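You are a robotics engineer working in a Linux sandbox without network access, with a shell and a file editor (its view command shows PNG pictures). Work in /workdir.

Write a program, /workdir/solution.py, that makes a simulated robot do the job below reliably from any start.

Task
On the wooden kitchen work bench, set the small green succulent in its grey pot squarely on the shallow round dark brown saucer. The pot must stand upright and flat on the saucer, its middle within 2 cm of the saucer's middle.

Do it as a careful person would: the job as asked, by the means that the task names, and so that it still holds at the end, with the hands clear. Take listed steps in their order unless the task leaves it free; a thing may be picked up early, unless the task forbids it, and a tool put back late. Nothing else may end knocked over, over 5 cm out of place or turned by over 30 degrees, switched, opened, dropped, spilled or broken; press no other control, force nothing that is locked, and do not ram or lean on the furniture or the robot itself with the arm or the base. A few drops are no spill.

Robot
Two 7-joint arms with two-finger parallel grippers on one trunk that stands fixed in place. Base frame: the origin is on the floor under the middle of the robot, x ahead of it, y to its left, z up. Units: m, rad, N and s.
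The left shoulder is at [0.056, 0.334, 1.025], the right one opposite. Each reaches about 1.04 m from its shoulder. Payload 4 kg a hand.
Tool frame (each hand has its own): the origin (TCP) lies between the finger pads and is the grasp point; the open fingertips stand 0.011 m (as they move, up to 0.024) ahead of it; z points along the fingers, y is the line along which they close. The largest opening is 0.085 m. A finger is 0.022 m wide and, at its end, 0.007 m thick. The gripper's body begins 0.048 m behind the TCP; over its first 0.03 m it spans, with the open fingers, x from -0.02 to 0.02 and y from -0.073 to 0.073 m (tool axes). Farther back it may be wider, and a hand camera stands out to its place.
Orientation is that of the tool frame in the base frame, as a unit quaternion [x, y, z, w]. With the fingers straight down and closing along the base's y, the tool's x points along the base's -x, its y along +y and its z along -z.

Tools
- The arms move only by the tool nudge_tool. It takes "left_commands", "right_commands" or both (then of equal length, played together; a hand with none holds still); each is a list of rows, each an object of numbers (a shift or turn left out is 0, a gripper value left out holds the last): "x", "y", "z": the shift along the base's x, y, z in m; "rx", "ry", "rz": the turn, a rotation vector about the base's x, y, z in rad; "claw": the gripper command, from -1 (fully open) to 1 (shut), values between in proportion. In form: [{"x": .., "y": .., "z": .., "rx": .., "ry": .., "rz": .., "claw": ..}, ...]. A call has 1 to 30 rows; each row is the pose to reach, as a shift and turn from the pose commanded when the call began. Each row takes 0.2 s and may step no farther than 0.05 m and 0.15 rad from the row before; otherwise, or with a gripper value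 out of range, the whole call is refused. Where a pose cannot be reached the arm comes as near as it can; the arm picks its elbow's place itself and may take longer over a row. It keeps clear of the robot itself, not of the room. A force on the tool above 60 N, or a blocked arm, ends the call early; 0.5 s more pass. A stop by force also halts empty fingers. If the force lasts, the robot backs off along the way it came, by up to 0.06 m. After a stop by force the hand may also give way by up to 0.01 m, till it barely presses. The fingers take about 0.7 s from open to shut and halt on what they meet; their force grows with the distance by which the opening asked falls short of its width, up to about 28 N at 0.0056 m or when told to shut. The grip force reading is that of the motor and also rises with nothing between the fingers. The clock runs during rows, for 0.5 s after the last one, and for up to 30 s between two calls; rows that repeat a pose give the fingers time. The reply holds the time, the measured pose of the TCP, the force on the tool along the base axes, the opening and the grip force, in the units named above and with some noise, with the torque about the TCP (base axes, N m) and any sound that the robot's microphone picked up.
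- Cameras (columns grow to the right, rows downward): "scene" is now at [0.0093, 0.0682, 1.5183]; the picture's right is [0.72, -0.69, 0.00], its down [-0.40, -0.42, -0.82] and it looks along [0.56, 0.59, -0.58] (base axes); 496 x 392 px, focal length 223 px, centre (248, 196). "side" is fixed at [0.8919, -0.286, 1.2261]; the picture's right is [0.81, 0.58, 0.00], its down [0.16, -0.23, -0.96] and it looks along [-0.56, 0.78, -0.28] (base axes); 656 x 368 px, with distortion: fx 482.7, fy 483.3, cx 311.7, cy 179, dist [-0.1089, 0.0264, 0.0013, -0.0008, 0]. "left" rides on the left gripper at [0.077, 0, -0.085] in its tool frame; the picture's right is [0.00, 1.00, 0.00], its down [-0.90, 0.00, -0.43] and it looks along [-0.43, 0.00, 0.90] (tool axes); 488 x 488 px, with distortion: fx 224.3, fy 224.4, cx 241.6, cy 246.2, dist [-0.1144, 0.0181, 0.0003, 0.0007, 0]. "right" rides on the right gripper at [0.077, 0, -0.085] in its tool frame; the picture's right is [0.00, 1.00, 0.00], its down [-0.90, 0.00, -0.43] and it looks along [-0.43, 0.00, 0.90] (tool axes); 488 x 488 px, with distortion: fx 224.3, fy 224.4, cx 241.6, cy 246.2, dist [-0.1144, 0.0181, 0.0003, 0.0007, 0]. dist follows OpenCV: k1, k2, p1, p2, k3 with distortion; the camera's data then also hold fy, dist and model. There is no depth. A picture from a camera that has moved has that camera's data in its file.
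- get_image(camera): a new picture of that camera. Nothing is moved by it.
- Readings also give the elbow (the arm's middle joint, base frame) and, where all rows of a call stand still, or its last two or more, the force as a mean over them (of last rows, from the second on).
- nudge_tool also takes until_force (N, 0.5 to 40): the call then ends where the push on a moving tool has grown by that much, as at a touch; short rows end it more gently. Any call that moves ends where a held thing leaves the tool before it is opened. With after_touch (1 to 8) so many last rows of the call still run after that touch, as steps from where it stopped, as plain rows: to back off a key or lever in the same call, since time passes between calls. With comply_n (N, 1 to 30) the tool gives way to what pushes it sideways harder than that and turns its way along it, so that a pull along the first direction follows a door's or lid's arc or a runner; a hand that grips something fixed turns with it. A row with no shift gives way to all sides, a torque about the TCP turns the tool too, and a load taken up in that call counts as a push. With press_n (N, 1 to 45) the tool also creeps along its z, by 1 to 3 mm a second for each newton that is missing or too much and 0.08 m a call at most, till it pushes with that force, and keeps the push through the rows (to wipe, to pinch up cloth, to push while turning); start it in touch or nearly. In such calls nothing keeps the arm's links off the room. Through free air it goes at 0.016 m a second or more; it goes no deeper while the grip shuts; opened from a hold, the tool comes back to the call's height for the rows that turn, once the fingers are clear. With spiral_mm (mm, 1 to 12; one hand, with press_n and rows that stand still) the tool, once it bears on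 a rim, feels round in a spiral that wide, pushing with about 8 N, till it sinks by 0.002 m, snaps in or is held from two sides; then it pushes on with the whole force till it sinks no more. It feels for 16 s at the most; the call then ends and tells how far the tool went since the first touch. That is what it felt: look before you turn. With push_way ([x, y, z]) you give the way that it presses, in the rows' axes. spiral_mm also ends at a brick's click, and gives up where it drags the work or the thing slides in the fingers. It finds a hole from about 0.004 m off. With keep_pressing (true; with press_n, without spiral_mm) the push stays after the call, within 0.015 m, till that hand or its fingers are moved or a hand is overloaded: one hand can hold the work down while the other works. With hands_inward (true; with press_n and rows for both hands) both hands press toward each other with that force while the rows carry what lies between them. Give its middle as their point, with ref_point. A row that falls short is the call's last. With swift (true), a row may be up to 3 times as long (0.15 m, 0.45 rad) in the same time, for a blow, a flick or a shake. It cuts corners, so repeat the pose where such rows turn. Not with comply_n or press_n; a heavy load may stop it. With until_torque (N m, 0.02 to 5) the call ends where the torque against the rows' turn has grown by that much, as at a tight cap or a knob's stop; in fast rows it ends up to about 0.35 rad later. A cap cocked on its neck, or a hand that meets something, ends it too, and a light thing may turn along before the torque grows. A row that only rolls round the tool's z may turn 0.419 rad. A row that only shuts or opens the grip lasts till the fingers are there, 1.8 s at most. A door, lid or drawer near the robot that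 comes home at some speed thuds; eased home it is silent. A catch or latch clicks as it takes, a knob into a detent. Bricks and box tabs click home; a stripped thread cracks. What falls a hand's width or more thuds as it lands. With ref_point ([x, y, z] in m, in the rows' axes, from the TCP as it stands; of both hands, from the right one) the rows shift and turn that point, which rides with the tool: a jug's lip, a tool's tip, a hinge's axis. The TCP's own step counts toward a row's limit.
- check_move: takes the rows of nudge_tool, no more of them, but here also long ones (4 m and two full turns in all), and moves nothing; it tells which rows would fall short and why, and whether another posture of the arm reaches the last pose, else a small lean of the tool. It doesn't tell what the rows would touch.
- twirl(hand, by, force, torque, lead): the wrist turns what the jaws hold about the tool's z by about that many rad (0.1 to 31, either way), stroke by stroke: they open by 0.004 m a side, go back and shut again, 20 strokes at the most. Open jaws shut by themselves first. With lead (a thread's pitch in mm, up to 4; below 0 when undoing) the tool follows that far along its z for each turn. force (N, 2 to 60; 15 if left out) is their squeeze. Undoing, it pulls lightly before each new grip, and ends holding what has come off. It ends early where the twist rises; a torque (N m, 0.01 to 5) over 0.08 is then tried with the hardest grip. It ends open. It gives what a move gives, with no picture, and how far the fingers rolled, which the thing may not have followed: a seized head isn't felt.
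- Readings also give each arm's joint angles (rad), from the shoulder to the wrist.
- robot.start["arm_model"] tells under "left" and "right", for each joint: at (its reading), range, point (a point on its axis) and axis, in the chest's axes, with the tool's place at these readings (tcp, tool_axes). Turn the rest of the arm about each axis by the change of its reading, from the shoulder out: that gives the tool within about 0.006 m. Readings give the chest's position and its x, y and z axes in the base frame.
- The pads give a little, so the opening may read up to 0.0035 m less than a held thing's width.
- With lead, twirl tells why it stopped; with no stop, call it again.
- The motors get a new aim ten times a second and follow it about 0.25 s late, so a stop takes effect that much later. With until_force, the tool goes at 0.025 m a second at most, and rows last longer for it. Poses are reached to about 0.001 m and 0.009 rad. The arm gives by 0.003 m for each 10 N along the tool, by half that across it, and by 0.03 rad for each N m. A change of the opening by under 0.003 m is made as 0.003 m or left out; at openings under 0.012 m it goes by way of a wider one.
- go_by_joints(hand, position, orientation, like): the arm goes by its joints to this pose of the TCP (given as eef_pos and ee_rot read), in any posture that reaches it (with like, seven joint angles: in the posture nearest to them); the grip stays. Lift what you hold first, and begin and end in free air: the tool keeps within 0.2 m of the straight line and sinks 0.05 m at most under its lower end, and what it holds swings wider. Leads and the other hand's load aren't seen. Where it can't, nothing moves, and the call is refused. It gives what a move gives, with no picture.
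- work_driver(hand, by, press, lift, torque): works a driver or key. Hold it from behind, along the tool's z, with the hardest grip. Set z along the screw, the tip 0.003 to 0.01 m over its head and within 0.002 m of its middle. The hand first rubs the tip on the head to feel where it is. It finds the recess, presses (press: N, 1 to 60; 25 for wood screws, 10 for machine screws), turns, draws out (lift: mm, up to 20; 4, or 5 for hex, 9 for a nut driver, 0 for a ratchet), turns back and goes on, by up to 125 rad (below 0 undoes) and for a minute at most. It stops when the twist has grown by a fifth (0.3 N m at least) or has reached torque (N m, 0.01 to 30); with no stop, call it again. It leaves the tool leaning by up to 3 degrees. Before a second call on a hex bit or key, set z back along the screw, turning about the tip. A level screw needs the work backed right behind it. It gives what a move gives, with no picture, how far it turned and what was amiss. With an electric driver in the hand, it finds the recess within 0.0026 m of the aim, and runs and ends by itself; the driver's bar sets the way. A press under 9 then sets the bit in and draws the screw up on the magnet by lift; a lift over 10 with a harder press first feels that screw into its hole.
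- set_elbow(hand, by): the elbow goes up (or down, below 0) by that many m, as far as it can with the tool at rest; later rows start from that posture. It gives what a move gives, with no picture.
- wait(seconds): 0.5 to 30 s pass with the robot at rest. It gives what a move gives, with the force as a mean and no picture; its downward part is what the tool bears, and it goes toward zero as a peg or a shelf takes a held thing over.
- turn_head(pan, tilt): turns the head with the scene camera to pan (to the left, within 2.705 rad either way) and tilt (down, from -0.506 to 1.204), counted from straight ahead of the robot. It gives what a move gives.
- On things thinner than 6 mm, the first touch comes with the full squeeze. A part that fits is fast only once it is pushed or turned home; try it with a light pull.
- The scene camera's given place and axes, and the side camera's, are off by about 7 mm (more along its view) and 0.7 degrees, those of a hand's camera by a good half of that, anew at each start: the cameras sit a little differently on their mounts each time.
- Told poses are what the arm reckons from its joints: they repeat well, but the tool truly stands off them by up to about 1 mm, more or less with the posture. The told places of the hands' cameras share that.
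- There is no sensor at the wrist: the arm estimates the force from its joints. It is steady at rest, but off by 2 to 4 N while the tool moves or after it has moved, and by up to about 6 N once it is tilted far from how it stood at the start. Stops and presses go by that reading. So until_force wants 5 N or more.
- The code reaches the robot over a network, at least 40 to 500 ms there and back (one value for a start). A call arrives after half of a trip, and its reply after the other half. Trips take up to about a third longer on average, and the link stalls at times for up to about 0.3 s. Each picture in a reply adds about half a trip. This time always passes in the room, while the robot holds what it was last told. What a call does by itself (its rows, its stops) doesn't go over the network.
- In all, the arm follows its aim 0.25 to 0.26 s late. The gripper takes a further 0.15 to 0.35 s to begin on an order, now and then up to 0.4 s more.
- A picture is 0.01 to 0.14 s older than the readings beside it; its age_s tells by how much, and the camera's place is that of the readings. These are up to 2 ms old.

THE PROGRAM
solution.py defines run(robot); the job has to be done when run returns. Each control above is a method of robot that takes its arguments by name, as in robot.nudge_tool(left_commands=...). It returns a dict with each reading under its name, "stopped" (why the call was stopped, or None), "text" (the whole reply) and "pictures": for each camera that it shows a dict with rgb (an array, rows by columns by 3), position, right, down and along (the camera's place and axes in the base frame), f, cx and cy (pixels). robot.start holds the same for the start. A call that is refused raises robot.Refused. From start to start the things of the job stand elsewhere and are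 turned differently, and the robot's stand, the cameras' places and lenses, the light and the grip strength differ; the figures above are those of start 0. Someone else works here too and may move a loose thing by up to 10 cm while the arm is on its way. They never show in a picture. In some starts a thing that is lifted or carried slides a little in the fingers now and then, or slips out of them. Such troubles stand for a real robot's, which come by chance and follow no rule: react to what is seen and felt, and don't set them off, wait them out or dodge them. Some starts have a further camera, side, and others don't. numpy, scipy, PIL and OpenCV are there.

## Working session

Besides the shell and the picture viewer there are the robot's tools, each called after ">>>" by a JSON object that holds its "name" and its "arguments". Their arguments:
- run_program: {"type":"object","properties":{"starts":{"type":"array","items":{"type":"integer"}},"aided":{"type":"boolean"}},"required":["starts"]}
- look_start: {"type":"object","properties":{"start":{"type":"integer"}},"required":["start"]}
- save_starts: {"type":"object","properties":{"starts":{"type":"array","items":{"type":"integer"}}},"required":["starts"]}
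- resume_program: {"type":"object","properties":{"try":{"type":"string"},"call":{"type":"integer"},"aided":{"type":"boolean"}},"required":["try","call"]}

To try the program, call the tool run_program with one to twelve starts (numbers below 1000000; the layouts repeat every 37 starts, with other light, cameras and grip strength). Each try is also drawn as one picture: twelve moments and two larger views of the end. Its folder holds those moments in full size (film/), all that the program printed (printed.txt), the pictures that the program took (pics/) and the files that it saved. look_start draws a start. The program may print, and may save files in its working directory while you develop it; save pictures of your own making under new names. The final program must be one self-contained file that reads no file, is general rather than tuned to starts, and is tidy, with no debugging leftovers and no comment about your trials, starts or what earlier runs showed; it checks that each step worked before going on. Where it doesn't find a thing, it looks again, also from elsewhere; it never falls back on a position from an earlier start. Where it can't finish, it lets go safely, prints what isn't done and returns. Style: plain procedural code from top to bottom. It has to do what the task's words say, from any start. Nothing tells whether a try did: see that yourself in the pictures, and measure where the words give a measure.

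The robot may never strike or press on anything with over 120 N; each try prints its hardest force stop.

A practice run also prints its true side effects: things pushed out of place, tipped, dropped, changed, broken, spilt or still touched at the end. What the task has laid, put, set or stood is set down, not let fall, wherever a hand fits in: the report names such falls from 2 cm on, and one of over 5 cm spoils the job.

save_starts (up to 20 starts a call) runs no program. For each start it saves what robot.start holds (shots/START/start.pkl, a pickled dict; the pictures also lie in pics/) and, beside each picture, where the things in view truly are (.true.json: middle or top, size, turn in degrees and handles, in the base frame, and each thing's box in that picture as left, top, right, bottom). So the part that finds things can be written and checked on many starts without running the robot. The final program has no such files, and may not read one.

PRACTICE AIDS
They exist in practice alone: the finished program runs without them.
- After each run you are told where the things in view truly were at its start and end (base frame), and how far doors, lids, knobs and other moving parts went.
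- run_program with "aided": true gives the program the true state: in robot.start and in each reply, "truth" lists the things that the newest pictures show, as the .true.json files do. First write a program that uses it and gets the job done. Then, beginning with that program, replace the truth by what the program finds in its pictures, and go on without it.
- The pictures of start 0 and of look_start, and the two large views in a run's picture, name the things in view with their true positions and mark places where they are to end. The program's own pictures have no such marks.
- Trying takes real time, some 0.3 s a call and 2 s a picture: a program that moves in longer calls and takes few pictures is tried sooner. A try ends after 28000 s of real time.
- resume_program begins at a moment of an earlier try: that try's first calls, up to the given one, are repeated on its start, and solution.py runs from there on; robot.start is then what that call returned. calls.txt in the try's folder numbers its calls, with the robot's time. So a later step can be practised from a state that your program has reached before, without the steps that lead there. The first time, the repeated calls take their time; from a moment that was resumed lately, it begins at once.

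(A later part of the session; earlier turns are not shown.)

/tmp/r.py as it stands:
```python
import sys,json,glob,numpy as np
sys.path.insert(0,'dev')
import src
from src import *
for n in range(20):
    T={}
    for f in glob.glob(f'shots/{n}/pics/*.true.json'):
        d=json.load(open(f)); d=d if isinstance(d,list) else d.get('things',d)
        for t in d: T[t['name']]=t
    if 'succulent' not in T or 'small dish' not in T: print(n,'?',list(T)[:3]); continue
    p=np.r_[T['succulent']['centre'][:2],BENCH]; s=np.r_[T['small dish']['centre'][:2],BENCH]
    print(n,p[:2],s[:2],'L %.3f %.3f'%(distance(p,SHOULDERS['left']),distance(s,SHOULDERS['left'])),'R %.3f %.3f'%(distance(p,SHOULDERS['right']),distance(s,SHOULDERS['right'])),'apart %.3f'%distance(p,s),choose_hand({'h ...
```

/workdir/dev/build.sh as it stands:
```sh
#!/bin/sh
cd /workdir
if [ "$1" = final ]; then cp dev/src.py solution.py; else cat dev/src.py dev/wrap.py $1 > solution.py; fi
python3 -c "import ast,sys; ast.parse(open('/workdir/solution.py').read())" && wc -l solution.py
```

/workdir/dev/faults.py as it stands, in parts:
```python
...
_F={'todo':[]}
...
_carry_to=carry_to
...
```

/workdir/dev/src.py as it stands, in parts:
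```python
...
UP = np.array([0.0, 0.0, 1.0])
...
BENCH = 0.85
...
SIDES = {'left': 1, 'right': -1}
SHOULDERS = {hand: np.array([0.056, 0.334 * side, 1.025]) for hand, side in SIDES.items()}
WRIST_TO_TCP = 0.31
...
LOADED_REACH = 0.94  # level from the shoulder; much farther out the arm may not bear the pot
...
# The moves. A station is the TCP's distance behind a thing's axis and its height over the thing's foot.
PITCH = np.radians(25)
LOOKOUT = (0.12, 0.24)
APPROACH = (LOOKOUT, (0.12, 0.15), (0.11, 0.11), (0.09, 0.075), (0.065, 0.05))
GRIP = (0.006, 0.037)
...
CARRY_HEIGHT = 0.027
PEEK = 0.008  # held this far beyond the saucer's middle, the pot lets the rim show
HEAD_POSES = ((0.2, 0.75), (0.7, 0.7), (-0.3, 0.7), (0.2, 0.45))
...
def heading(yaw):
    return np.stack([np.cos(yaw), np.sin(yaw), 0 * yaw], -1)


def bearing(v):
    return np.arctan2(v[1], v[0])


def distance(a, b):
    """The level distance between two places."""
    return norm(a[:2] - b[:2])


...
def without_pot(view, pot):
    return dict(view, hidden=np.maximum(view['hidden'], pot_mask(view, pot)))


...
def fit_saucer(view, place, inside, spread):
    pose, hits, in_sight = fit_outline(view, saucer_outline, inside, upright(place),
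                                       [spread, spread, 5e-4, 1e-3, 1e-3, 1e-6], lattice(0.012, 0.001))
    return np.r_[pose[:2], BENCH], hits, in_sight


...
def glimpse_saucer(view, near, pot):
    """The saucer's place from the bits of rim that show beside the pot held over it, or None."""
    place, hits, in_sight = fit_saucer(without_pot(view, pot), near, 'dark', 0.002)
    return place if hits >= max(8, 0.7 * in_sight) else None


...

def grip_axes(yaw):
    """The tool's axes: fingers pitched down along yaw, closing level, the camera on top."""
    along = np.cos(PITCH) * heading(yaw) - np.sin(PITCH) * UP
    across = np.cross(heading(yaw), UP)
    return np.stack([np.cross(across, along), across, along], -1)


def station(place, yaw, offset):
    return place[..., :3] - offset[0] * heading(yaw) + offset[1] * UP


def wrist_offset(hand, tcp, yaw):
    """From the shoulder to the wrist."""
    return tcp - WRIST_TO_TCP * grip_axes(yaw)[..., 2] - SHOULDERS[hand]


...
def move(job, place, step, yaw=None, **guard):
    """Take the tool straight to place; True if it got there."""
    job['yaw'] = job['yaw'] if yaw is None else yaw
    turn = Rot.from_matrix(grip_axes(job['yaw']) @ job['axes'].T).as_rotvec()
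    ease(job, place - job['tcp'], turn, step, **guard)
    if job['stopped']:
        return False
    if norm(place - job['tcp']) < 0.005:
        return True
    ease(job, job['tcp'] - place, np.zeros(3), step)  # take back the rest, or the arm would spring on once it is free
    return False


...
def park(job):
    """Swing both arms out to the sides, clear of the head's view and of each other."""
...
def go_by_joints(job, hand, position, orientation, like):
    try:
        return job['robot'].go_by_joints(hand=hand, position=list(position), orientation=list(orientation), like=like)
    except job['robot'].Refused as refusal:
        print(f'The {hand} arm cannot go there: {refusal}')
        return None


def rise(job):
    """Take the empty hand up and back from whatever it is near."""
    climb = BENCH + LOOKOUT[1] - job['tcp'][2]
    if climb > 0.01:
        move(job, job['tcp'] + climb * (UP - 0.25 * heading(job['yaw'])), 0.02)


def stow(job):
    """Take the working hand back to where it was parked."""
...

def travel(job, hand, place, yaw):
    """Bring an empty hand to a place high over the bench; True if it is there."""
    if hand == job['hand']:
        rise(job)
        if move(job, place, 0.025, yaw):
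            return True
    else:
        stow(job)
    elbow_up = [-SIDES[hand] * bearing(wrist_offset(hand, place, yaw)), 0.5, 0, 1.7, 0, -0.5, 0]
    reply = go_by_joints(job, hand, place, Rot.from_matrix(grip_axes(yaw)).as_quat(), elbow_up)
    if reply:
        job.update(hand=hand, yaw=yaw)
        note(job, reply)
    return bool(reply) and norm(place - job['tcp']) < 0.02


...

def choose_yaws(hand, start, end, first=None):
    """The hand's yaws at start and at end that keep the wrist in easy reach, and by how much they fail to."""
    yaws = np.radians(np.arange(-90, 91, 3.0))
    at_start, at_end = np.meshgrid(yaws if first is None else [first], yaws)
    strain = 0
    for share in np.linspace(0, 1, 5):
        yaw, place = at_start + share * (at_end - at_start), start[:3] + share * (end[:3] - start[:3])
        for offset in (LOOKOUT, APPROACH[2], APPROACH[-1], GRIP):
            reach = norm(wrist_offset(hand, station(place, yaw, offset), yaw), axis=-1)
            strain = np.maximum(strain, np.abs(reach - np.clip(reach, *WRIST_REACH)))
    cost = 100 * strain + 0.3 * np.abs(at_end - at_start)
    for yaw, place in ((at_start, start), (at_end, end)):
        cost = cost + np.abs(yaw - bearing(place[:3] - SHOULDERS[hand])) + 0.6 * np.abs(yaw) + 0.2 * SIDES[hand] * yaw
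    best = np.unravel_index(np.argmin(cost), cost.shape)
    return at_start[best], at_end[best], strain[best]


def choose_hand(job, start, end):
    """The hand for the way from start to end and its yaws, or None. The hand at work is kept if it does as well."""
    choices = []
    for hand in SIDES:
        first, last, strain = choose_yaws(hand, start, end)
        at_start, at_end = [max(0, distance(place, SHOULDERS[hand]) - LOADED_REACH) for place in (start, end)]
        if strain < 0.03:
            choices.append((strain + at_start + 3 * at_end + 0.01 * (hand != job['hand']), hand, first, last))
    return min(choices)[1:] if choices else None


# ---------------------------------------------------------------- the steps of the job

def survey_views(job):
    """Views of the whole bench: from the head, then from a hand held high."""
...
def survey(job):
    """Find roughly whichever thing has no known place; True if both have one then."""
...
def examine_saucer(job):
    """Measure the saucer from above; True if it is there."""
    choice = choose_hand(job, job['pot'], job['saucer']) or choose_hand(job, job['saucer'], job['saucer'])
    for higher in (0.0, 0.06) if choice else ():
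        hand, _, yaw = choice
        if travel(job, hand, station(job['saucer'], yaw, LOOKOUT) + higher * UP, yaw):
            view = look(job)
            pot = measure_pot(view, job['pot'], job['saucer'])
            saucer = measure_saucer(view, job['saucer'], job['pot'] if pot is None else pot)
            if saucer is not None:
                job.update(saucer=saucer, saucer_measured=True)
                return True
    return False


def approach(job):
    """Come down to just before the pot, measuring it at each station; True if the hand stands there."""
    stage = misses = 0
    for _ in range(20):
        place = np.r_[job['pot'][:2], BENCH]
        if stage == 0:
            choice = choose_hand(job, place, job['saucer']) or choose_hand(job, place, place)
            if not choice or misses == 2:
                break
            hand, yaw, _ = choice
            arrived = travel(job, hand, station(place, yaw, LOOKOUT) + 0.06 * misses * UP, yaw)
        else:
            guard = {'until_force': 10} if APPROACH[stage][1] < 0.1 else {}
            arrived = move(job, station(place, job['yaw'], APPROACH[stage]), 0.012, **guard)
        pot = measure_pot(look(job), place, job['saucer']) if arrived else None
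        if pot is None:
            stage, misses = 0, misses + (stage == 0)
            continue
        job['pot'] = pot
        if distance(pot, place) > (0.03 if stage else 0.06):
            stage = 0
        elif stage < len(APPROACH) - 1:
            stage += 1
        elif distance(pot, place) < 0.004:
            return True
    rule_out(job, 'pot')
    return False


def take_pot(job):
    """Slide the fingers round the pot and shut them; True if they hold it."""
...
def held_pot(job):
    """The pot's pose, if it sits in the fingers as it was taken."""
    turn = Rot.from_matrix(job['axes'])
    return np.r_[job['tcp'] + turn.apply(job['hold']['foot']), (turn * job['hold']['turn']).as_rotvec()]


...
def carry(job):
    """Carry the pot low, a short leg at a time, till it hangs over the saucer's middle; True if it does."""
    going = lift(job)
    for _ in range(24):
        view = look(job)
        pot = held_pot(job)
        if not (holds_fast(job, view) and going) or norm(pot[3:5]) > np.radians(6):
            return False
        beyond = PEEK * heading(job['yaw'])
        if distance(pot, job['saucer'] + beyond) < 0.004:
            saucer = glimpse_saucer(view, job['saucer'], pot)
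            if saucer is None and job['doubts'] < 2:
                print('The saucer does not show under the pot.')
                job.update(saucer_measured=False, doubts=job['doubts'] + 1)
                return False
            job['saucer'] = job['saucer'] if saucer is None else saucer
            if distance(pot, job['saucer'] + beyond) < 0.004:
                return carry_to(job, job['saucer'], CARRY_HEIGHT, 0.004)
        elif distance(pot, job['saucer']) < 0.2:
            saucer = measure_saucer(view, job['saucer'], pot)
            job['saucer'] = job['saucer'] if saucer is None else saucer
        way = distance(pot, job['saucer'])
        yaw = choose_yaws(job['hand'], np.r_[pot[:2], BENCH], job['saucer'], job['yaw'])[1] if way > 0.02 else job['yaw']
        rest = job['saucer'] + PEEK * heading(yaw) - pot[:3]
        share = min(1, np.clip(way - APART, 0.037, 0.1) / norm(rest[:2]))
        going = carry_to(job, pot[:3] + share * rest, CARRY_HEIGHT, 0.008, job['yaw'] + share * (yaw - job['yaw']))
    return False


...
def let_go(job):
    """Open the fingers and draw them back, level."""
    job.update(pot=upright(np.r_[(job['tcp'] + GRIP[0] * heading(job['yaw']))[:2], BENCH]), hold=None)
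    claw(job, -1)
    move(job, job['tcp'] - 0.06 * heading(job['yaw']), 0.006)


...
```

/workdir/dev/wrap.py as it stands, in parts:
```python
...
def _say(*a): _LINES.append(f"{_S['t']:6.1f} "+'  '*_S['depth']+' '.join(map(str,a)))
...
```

```bash
cd /workdir; python3 - <<'EOF'
s=open('dev/src.py').read()
def rep(a,b):
    global s
    assert s.count(a)==1,(s.count(a),a)
    s=s.replace(a,b)
rep('''PITCH = np.radians(25)
''','''PITCH = np.radians(25)
FLAT_PITCH = np.radians(13)  # reaches a little farther
''')
rep("PEEK = 0.008 ","PEEK = 0.010 ")
rep('''    """The saucer's place from the bits of rim that show beside the pot held over it, or None."""
    place, hits, in_sight = fit_saucer(without_pot(view, pot), near, 'dark', 0.002)
    return place if hits >= max(8, 0.7 * in_sight) else None
''','''    """The saucer's place from the bits of rim that show beside the pot held over it; None if they are missing."""
    place, hits, in_sight = fit_saucer(without_pot(view, pot), near, 'dark', 0.002)
    if in_sight < 8:
        return near
    return place if hits >= 0.7 * in_sight else None
''')
rep('''def grip_axes(yaw):
    """The tool's axes: fingers pitched down along yaw, closing level, the camera on top."""
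    along = np.cos(PITCH) * heading(yaw) - np.sin(PITCH) * UP
''','''def grip_axes(yaw, pitch):
    """The tool's axes: fingers pitched down along yaw, closing level, the camera on top."""
    along = np.cos(pitch) * heading(yaw) - np.sin(pitch) * UP
''')
rep('''def wrist_offset(hand, tcp, yaw):
    """From the shoulder to the wrist."""
    return tcp - WRIST_TO_TCP * grip_axes(yaw)[..., 2] - SHOULDERS[hand]
''','''def wrist_offset(hand, tcp, yaw, pitch):
    """From the shoulder to the wrist."""
    return tcp - WRIST_TO_TCP * grip_axes(yaw, pitch)[..., 2] - SHOULDERS[hand]
''')
rep("grip_axes(job['yaw']) @ job['axes'].T","grip_axes(job['yaw'], job['pitch']) @ job['axes'].T")
rep('''def travel(job, hand, place, yaw):
    """Bring an empty hand to a place high over the bench; True if it is there."""
    if hand == job['hand']:
        rise(job)
        if move(job, place, 0.025, yaw):
            return True
    else:
        stow(job)
    elbow_up = [-SIDES[hand] * bearing(wrist_offset(hand, place, yaw)), 0.5, 0, 1.7, 0, -0.5, 0]
    reply = go_by_joints(job, hand, place, Rot.from_matrix(grip_axes(yaw)).as_quat(), elbow_up)
    if reply:
        job.update(hand=hand, yaw=yaw)
''','''def travel(job, hand, place, yaw, pitch=PITCH):
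    """Bring an empty hand to a place high over the bench; True if it is there."""
    if hand == job['hand']:
        rise(job)
        job['pitch'] = pitch
        if move(job, place, 0.025, yaw):
            return True
    else:
        stow(job)
    elbow_up = [-SIDES[hand] * bearing(wrist_offset(hand, place, yaw, pitch)), 0.5, 0, 1.7, 0, -0.5, 0]
    reply = go_by_joints(job, hand, place, Rot.from_matrix(grip_axes(yaw, pitch)).as_quat(), elbow_up)
    if reply:
        job.update(hand=hand, yaw=yaw, pitch=pitch)
''')
rep("def choose_yaws(hand, start, end, first=None):","def choose_yaws(hand, pitch, start, end, first=None):")
rep("wrist_offset(hand, station(place, yaw, offset), yaw), axis=-1)","wrist_offset(hand, station(place, yaw, offset), yaw, pitch), axis=-1)")
a=s.index('def choose_hand'); b=s.index('# ---------------------------------------------------------------- the steps')
s=s[:a]+'''def choose_hand(job, start, end):
    """The hand for the way from start to end, its pitch and its yaws, or None. The hand at work is preferred."""
    choices = []
    for hand in SIDES:
        at_start, at_end = [max(0, distance(place, SHOULDERS[hand]) - LOADED_REACH) for place in (start, end)]
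        for pitch in (PITCH, FLAT_PITCH):
            first, last, strain = choose_yaws(hand, pitch, start, end)
            cost = strain + at_start + 3 * at_end + 0.01 * (hand != job['hand']) + 0.012 * (pitch != PITCH)
            if strain < 0.035:
                choices.append((cost, hand, pitch, first, last))
    return min(choices)[1:] if choices else None


'''+s[b:]
rep("        hand, _, yaw = choice\n","        hand, _, _, yaw = choice\n")
rep('''            hand, yaw, _ = choice
            arrived = travel(job, hand, station(place, yaw, LOOKOUT) + 0.06 * misses * UP, yaw)
''','''            hand, pitch, yaw, _ = choice
            arrived = travel(job, hand, station(place, yaw, LOOKOUT) + 0.06 * misses * UP, yaw, pitch)
''')
rep('''        way = distance(pot, job['saucer'])
        yaw = choose_yaws(job['hand'], np.r_[pot[:2], BENCH], job['saucer'], job['yaw'])[1] if way > 0.02 else job['yaw']
''','''        way, yaw = distance(pot, job['saucer']), job['yaw']
        if way > 0.02:
            _, yaw, _ = choose_yaws(job['hand'], job['pitch'], np.r_[pot[:2], BENCH], job['saucer'], yaw)
''')
open('dev/src.py','w').write(s)
EOF
python3 /tmp/r.py | awk '{print $1,$(NF-3),substr($(NF-2),12,4)}' | tr '\n' ' '
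cat >> dev/faults.py <<'EOF'
# ('far', reach): first carry the pot out to that reach, along the bench, with the flat pitch
_do=do_job
def do_job(job):
    global PITCH
    if 'flat' in _F['todo']:
        _F['todo'].remove('flat'); ch=choose_hand
        globals()['choose_hand']=lambda j,a,b:(lambda c:c and (c[0],FLAT_PITCH)+c[2:])(ch(j,a,b))
    f=_F['todo'][0] if _F['todo'] else None
    if f and f[0]=='far':
        _F['todo'].pop(0); ch=choose_hand
        globals()['choose_hand']=lambda j,a,b:(lambda c:c and (c[0],FLAT_PITCH)+c[2:])(ch(j,a,b))
        park(job); survey(job); examine_saucer(job); approach(job); take_pot(job)
        p=held_pot(job)[:3]; u=heading(np.radians(f[2]))
        while distance(p,SHOULDERS['left'])<f[1]: p=p+0.001*u
        _carry_to(job,p,0.002,0.004,bearing(p-SHOULDERS['left'])); let_go(job); rise(job)
        globals()['choose_hand']=ch; globals()['park']=lambda j:None; _say('FAULT far done')
    return _do(job)
EOF
cat > /tmp/extra.py <<'EOF'
_PLAN={7:[('far',1.035,30)],5:[('far',1.025,10)],9:[('far',1.04,10)],4:[('far',1.01,20)],16:['flat'],0:['flat']}
EOF
cat dev/faults.py >> /tmp/extra.py; dev/build.sh /tmp/extra.py
```

```text
0 ('left', 0.43 1 ('left', 0.43 2 ('left', 0.43 3 ('left', 0.43 4 ('left', 0.43 5 ('left', 0.43 6 ('left', 0.43 7 ('left', 0.43 8 ('left', 0.43 9 ('left', 0.43 10 ('left', 0.43 11 ('left', 0.43 12 ('left', 0.43 13 ('left', 0.43 14 ('left', 0.43 15 ('left', 0.43 16 ('left', 0.43 17 ('left', 0.43 18 ('left', 0.43 19 ('left', 0.43 886 solution.py
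```

>>> {"name": "run_program", "arguments": {"starts": [7,5,9,4,16,0], "aided": true}}

```text
start 7: the program ran to its end; ended at 118 s after 64 calls; force stops 0; side effects: none; picture: runs/018_start7/film.png
truly, at the start (base frame, m): succulent middle [0.969, 0.061, 0.902], turned 114.0 degrees; small dish middle [0.785, -0.007, 0.86], turned 20.0 degrees; coffee mill crank middle [0.79, -0.412, 1.039], turned to 0.0 degrees (shut 0.0, open 360.0)
truly, at the end (base frame, m): succulent middle [0.785, -0.007, 0.908], turned 112.0 degrees; small dish middle [0.785, -0.007, 0.86], turned 20.0 degrees; kitchen scale tare button middle [0.897, -0.246, 0.869], slid to -0.0 (shut 0.0, open 0.002)
truly, parts that move: coffee mill crank turns from 0 (shut) to 360 (open) degrees: 0 at the start, 0 to 0 on the way, 0 at the end; kitchen scale tare button slides from 0 (shut) to 2 (open) mm: -0 at the start, -0 to -0 on the way, -0 at the end; second bench drawer slides from 0 (shut) to 400 (open) mm: 0 at the start, 0 to 0 on the way, 0 at the end; rice cooker cook button slides from 0 (shut) to 2 (open) mm: -0 at the start, -0 to -0 on the way, -0 at the end; rice cooker lid release button slides from 0 (shut) to 2 (open) mm: -0 at the start, -0 to -0 on the way, -0 at the end; third bench drawer slides from 0 (shut) to 400 (open) mm: 0 at the start, 0 to 0 on the way, 0 at the end; rice cooker menu button slides from 0 (shut) to 2 (open) mm: -0 at the start, -0 to -0 on the way, -0 at the end; coffee mill drawer slides from 0 (shut) to 65 (open) mm: -0 at the start, -0 to -0 on the way, -0 at the end
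FAULTS [('far', 1.035, 30)]
The arm does not lift the pot here.
The arm does not lift the pot here.
The pot stands 1.6 mm from the saucer's middle and leans by 1.3 degrees.
Done: the pot stands flat in the middle of the saucer.
t 117.8 cpu 3 pics 23

start 5: the program ran to its end; ended at 111 s after 59 calls; force stops 0; side effects: none; picture: runs/018_start5/film.png
truly, at the start (base frame, m): succulent middle [0.989, 0.191, 0.902], turned -61.0 degrees; small dish middle [0.735, -0.079, 0.86], turned 37.0 degrees
truly, at the end (base frame, m): succulent middle [0.736, -0.079, 0.908], turned -83.0 degrees; small dish middle [0.736, -0.079, 0.86], turned 37.0 degrees; coffee mill crank middle [0.79, -0.341, 1.039], turned to 0.0 degrees (shut 0.0, open 360.0); coffee mill hopper middle [0.835, -0.297, 0.969], turned -135.0 degrees; kitchen scale tare button middle [0.897, -0.176, 0.869], slid to -0.0 (shut 0.0, open 0.002); egg steamer switch middle [0.292, -0.9, 0.91], slid to 0.0 (shut 0.0, open 0.01); coffee mill drawer middle [0.827, -0.289, 0.882], slid to -0.0 (shut 0.0, open 0.065); coffee mill middle [0.835, -0.297, 0.898], turned -135.0 degrees; mug middle [0.751, -0.351, 0.895], turned -5.0 degrees; egg steamer cover middle [0.365, -0.973, 0.992], turned -135.0 degrees; third bench drawer middle [0.737, -0.203, 0.704], slid to 0.0 (shut 0.0, open 0.4)
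truly, parts that move: takoyaki plate switch slides from 0 (shut) to 10 (open) mm: 0 at the start, 0 to 0 on the way, 0 at the end; coffee mill crank turns from 0 (shut) to 360 (open) degrees: 0 at the start, 0 to 0 on the way, 0 at the end; kitchen scale tare button slides from 0 (shut) to 2 (open) mm: -0 at the start, -0 to -0 on the way, -0 at the end; coffee mill drawer slides from 0 (shut) to 65 (open) mm: -0 at the start, -0 to -0 on the way, -0 at the end; third bench drawer slides from 0 (shut) to 400 (open) mm: 0 at the start, 0 to 0 on the way, 0 at the end; second bench drawer slides from 0 (shut) to 400 (open) mm: 0 at the start, 0 to 0 on the way, 0 at the end; rice cooker cook button slides from 0 (shut) to 2 (open) mm: -0 at the start, -0 to -0 on the way, -0 at the end; rice cooker lid release button slides from 0 (shut) to 2 (open) mm: -0 at the start, -0 to -0 on the way, -0 at the end
FAULTS [('far', 1.025, 10)]
The arm does not lift the pot here.
The arm does not lift the pot here.
The pot stands 1.6 mm from the saucer's middle and leans by 1.1 degrees.
Done: the pot stands flat in the middle of the saucer.
t 111.2 cpu 3 pics 21

start 9: the program ran to its end; ended at 122 s after 60 calls; force stops 0; side effects: none; picture: runs/018_start9/film.png
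truly, at the start (base frame, m): succulent middle [1.008, 0.21, 0.902], turned 41.0 degrees; small dish middle [0.726, -0.17, 0.86], turned 133.0 degrees
truly, at the end (base frame, m): succulent middle [0.727, -0.171, 0.908], turned 17.0 degrees; small dish middle [0.727, -0.171, 0.86], turned 133.0 degrees; coffee mill crank middle [0.825, -0.377, 1.039], turned to 0.0 degrees (shut 0.0, open 360.0); coffee mill hopper middle [0.87, -0.332, 0.969], turned -135.0 degrees; mug middle [0.786, -0.387, 0.895], turned -5.0 degrees; coffee mill drawer middle [0.862, -0.324, 0.882], slid to -0.0 (shut 0.0, open 0.065); kitchen scale tare button middle [0.933, -0.211, 0.869], slid to -0.0 (shut 0.0, open 0.002); coffee mill middle [0.87, -0.332, 0.898], turned -135.0 degrees; egg steamer switch middle [0.327, -0.936, 0.91], slid to 0.0 (shut 0.0, open 0.01); third bench drawer middle [0.773, -0.239, 0.704], slid to 0.0 (shut 0.0, open 0.4)
truly, parts that move: coffee mill crank turns from 0 (shut) to 360 (open) degrees: 0 at the start, 0 to 0 on the way, 0 at the end; coffee mill drawer slides from 0 (shut) to 65 (open) mm: -0 at the start, -0 to -0 on the way, -0 at the end; kitchen scale tare button slides from 0 (shut) to 2 (open) mm: -0 at the start, -0 to -0 on the way, -0 at the end; third bench drawer slides from 0 (shut) to 400 (open) mm: 0 at the start, 0 to 0 on the way, 0 at the end; second bench drawer slides from 0 (shut) to 400 (open) mm: 0 at the start, 0 to 0 on the way, 0 at the end; rice cooker lid release button slides from 0 (shut) to 2 (open) mm: -0 at the start, -0 to -0 on the way, -0 at the end; rice cooker cook button slides from 0 (shut) to 2 (open) mm: -0 at the start, -0 to -0 on the way, -0 at the end; rice cooker menu button slides from 0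 (shut) to 2 (open) mm: -0 at the start, -0 to -0 on the way, -0 at the end
FAULTS [('far', 1.04, 10)]
The arm does not lift the pot here.
The arm does not lift the pot here.
The pot stands 0.4 mm from the saucer's middle and leans by 0.7 degrees.
Done: the pot stands flat in the middle of the saucer.
t 121.8 cpu 3 pics 22

start 4: the program ran to its end; ended at 165 s after 90 calls; force stops 0; side effects: none; picture: runs/018_start4/film.png
truly, at the start (base frame, m): succulent middle [0.935, 0.102, 0.902], turned 82.0 degrees; small dish middle [0.683, -0.135, 0.86], turned 67.0 degrees; coffee mill crank middle [0.825, -0.306, 1.039], turned to 0.0 degrees (shut 0.0, open 360.0)
truly, at the end (base frame, m): succulent middle [0.684, -0.136, 0.908], turned 54.0 degrees; small dish middle [0.684, -0.136, 0.86], turned 67.0 degrees; coffee mill crank middle [0.825, -0.306, 1.039], turned to 0.0 degrees (shut 0.0, open 360.0); coffee mill hopper middle [0.87, -0.261, 0.969], turned -135.0 degrees; mug middle [0.786, -0.316, 0.895], turned -5.0 degrees; egg steamer switch middle [0.328, -0.865, 0.91], slid to 0.0 (shut 0.0, open 0.01); coffee mill drawer middle [0.862, -0.253, 0.882], slid to -0.0 (shut 0.0, open 0.065); coffee mill middle [0.87, -0.261, 0.898], turned -135.0 degrees; kitchen scale tare button middle [0.933, -0.14, 0.869], slid to -0.0 (shut 0.0, open 0.002); egg steamer cover middle [0.401, -0.937, 0.992], turned -135.0 degrees; third bench drawer middle [0.773, -0.168, 0.704], slid to 0.0 (shut 0.0, open 0.4); oil pot middle [0.672, -0.445, 0.868], turned -45.0 degrees
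truly, parts that move: coffee mill crank turns from 0 (shut) to 360 (open) degrees: 0 at the start, 0 to 0 on the way, 0 at the end; takoyaki plate switch slides from 0 (shut) to 10 (open) mm: 0 at the start, 0 to 0 on the way, 0 at the end; coffee mill drawer slides from 0 (shut) to 65 (open) mm: -0 at the start, -0 to -0 on the way, -0 at the end; kitchen scale tare button slides from 0 (shut) to 2 (open) mm: -0 at the start, -0 to -0 on the way, -0 at the end; third bench drawer slides from 0 (shut) to 400 (open) mm: 0 at the start, 0 to 0 on the way, 0 at the end; second bench drawer slides from 0 (shut) to 400 (open) mm: 0 at the start, 0 to 0 on the way, 0 at the end; rice cooker cook button slides from 0 (shut) to 2 (open) mm: -0 at the start, -0 to -0 on the way, -0 at the end; rice cooker lid release button slides from 0 (shut) to 2 (open) mm: -0 at the start, -0 to -0 on the way, -0 at the end
FAULTS [('far', 1.01, 20)]
The arm does not lift the pot here.
The pot has slid in the fingers.
The pot stands 0.6 mm from the saucer's middle and leans by 0.6 degrees.
Done: the pot stands flat in the middle of the saucer.
t 164.5 cpu 3 pics 34

start 16: the program ran to its end; ended at 73 s after 44 calls; force stops 0; side effects: none; picture: runs/018_start16/film.png
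truly, at the start (base frame, m): succulent middle [0.827, 0.081, 0.902], turned 152.0 degrees; small dish middle [0.842, -0.087, 0.86], turned 32.0 degrees; coffee mill crank middle [0.79, -0.341, 1.039], turned to 0.0 degrees (shut 0.0, open 360.0); mug middle [0.751, -0.351, 0.895], turned -5.0 degrees; coffee mill hopper middle [0.835, -0.297, 0.969], turned -135.0 degrees
truly, at the end (base frame, m): succulent middle [0.843, -0.087, 0.908], turned 148.0 degrees; small dish middle [0.843, -0.087, 0.86], turned 32.0 degrees; coffee mill hopper middle [0.835, -0.297, 0.969], turned -135.0 degrees; kitchen scale tare button middle [0.897, -0.176, 0.869], slid to -0.0 (shut 0.0, open 0.002); coffee mill crank middle [0.79, -0.341, 1.039], turned to 0.0 degrees (shut 0.0, open 360.0); coffee mill drawer middle [0.827, -0.289, 0.882], slid to -0.0 (shut 0.0, open 0.065); coffee mill middle [0.835, -0.297, 0.898], turned -135.0 degrees; mug middle [0.751, -0.351, 0.895], turned -5.0 degrees; egg steamer switch middle [0.292, -0.9, 0.91], slid to 0.0 (shut 0.0, open 0.01); kitchen scale middle [0.997, -0.198, 0.859], turned -135.0 degrees; egg steamer cover middle [0.365, -0.973, 0.992], turned -135.0 degrees; third bench drawer middle [0.737, -0.203, 0.704], slid to 0.0 (shut 0.0, open 0.4); teapot middle [1.115, 0.011, 0.887], turned 105.0 degrees; coffee bean cup middle [0.948, -0.367, 0.875], turned -45.0 degrees
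truly, parts that move: coffee mill crank turns from 0 (shut) to 360 (open) degrees: 0 at the start, 0 to 0 on the way, 0 at the end; kitchen scale tare button slides from 0 (shut) to 2 (open) mm: -0 at the start, -0 to -0 on the way, -0 at the end; coffee mill drawer slides from 0 (shut) to 65 (open) mm: -0 at the start, -0 to -0 on the way, -0 at the end; third bench drawer slides from 0 (shut) to 400 (open) mm: 0 at the start, 0 to 0 on the way, 0 at the end; second bench drawer slides from 0 (shut) to 400 (open) mm: 0 at the start, 0 to 0 on the way, 0 at the end; egg steamer switch slides from 0 (shut) to 10 (open) mm: 0 at the start, 0 to 0 on the way, 0 at the end
FAULTS ['flat']
The pot stands 1.3 mm from the saucer's middle and leans by 0.6 degrees.
Done: the pot stands flat in the middle of the saucer.
t 73.1 cpu 2 pics 18

start 0: the program ran to its end; ended at 100 s after 54 calls; force stops 0; side effects: none; picture: runs/018_start0/film.png
truly, at the start (base frame, m): succulent middle [0.556, 0.826, 0.902], turned -104.0 degrees; small dish middle [0.57, 0.279, 0.86], turned 123.0 degrees; oil pot middle [0.74, 0.11, 0.868], turned 0.0 degrees; fourth bench drawer middle [0.615, -0.068, 0.704], slid to 0.0 (shut 0.0, open 0.4); sesame mortar middle [0.77, -0.06, 0.882], turned 0.0 degrees
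truly, at the end (base frame, m): succulent middle [0.569, 0.279, 0.908], turned -150.0 degrees; small dish middle [0.57, 0.279, 0.86], turned 123.0 degrees; coffee mill crank middle [0.75, 0.317, 1.039], turned to 0.0 degrees (shut 0.0, open 360.0); coffee mill hopper middle [0.75, 0.38, 0.969], turned -90.0 degrees; mug middle [0.729, 0.282, 0.895], turned 40.0 degrees; coffee mill drawer middle [0.739, 0.38, 0.882], slid to -0.0 (shut 0.0, open 0.065); coffee mill middle [0.75, 0.38, 0.898], turned -90.0 degrees; third bench drawer middle [0.615, 0.377, 0.704], slid to 0.0 (shut 0.0, open 0.4); oil pot middle [0.74, 0.11, 0.868], turned 0.0 degrees; kitchen scale middle [0.795, 0.565, 0.859], turned -90.0 degrees; oil mop middle [0.81, 0.155, 0.904], turned 0.0 degrees; coffee bean cup middle [0.88, 0.41, 0.875], turned 0.0 degrees
truly, parts that move: fourth bench drawer slides from 0 (shut) to 400 (open) mm: 0 at the start, 0 to 0 on the way, 0 at the end; coffee mill crank turns from 0 (shut) to 360 (open) degrees: 0 at the start, 0 to 0 on the way, 0 at the end; coffee mill drawer slides from 0 (shut) to 65 (open) mm: -0 at the start, -0 to -0 on the way, -0 at the end; kitchen scale tare button slides from 0 (shut) to 2 (open) mm: -0 at the start, -0 to -0 on the way, -0 at the end; third bench drawer slides from 0 (shut) to 400 (open) mm: 0 at the start, 0 to 0 on the way, 0 at the end; second bench drawer slides from 0 (shut) to 400 (open) mm: 0 at the start, 0 to 0 on the way, 0 at the end; rice cooker cook button slides from 0 (shut) to 2 (open) mm: -0 at the start, -0 to -0 on the way, -0 at the end; rice cooker lid release button slides from 0 (shut) to 2 (open) mm: -0 at the start, -0 to -0 on the way, -0 at the end
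FAULTS ['flat']
The pot stands 1.2 mm from the saucer's middle and leans by 0.2 degrees.
Done: the pot stands flat in the middle of the saucer.
t 99.8 cpu 3 pics 23
```

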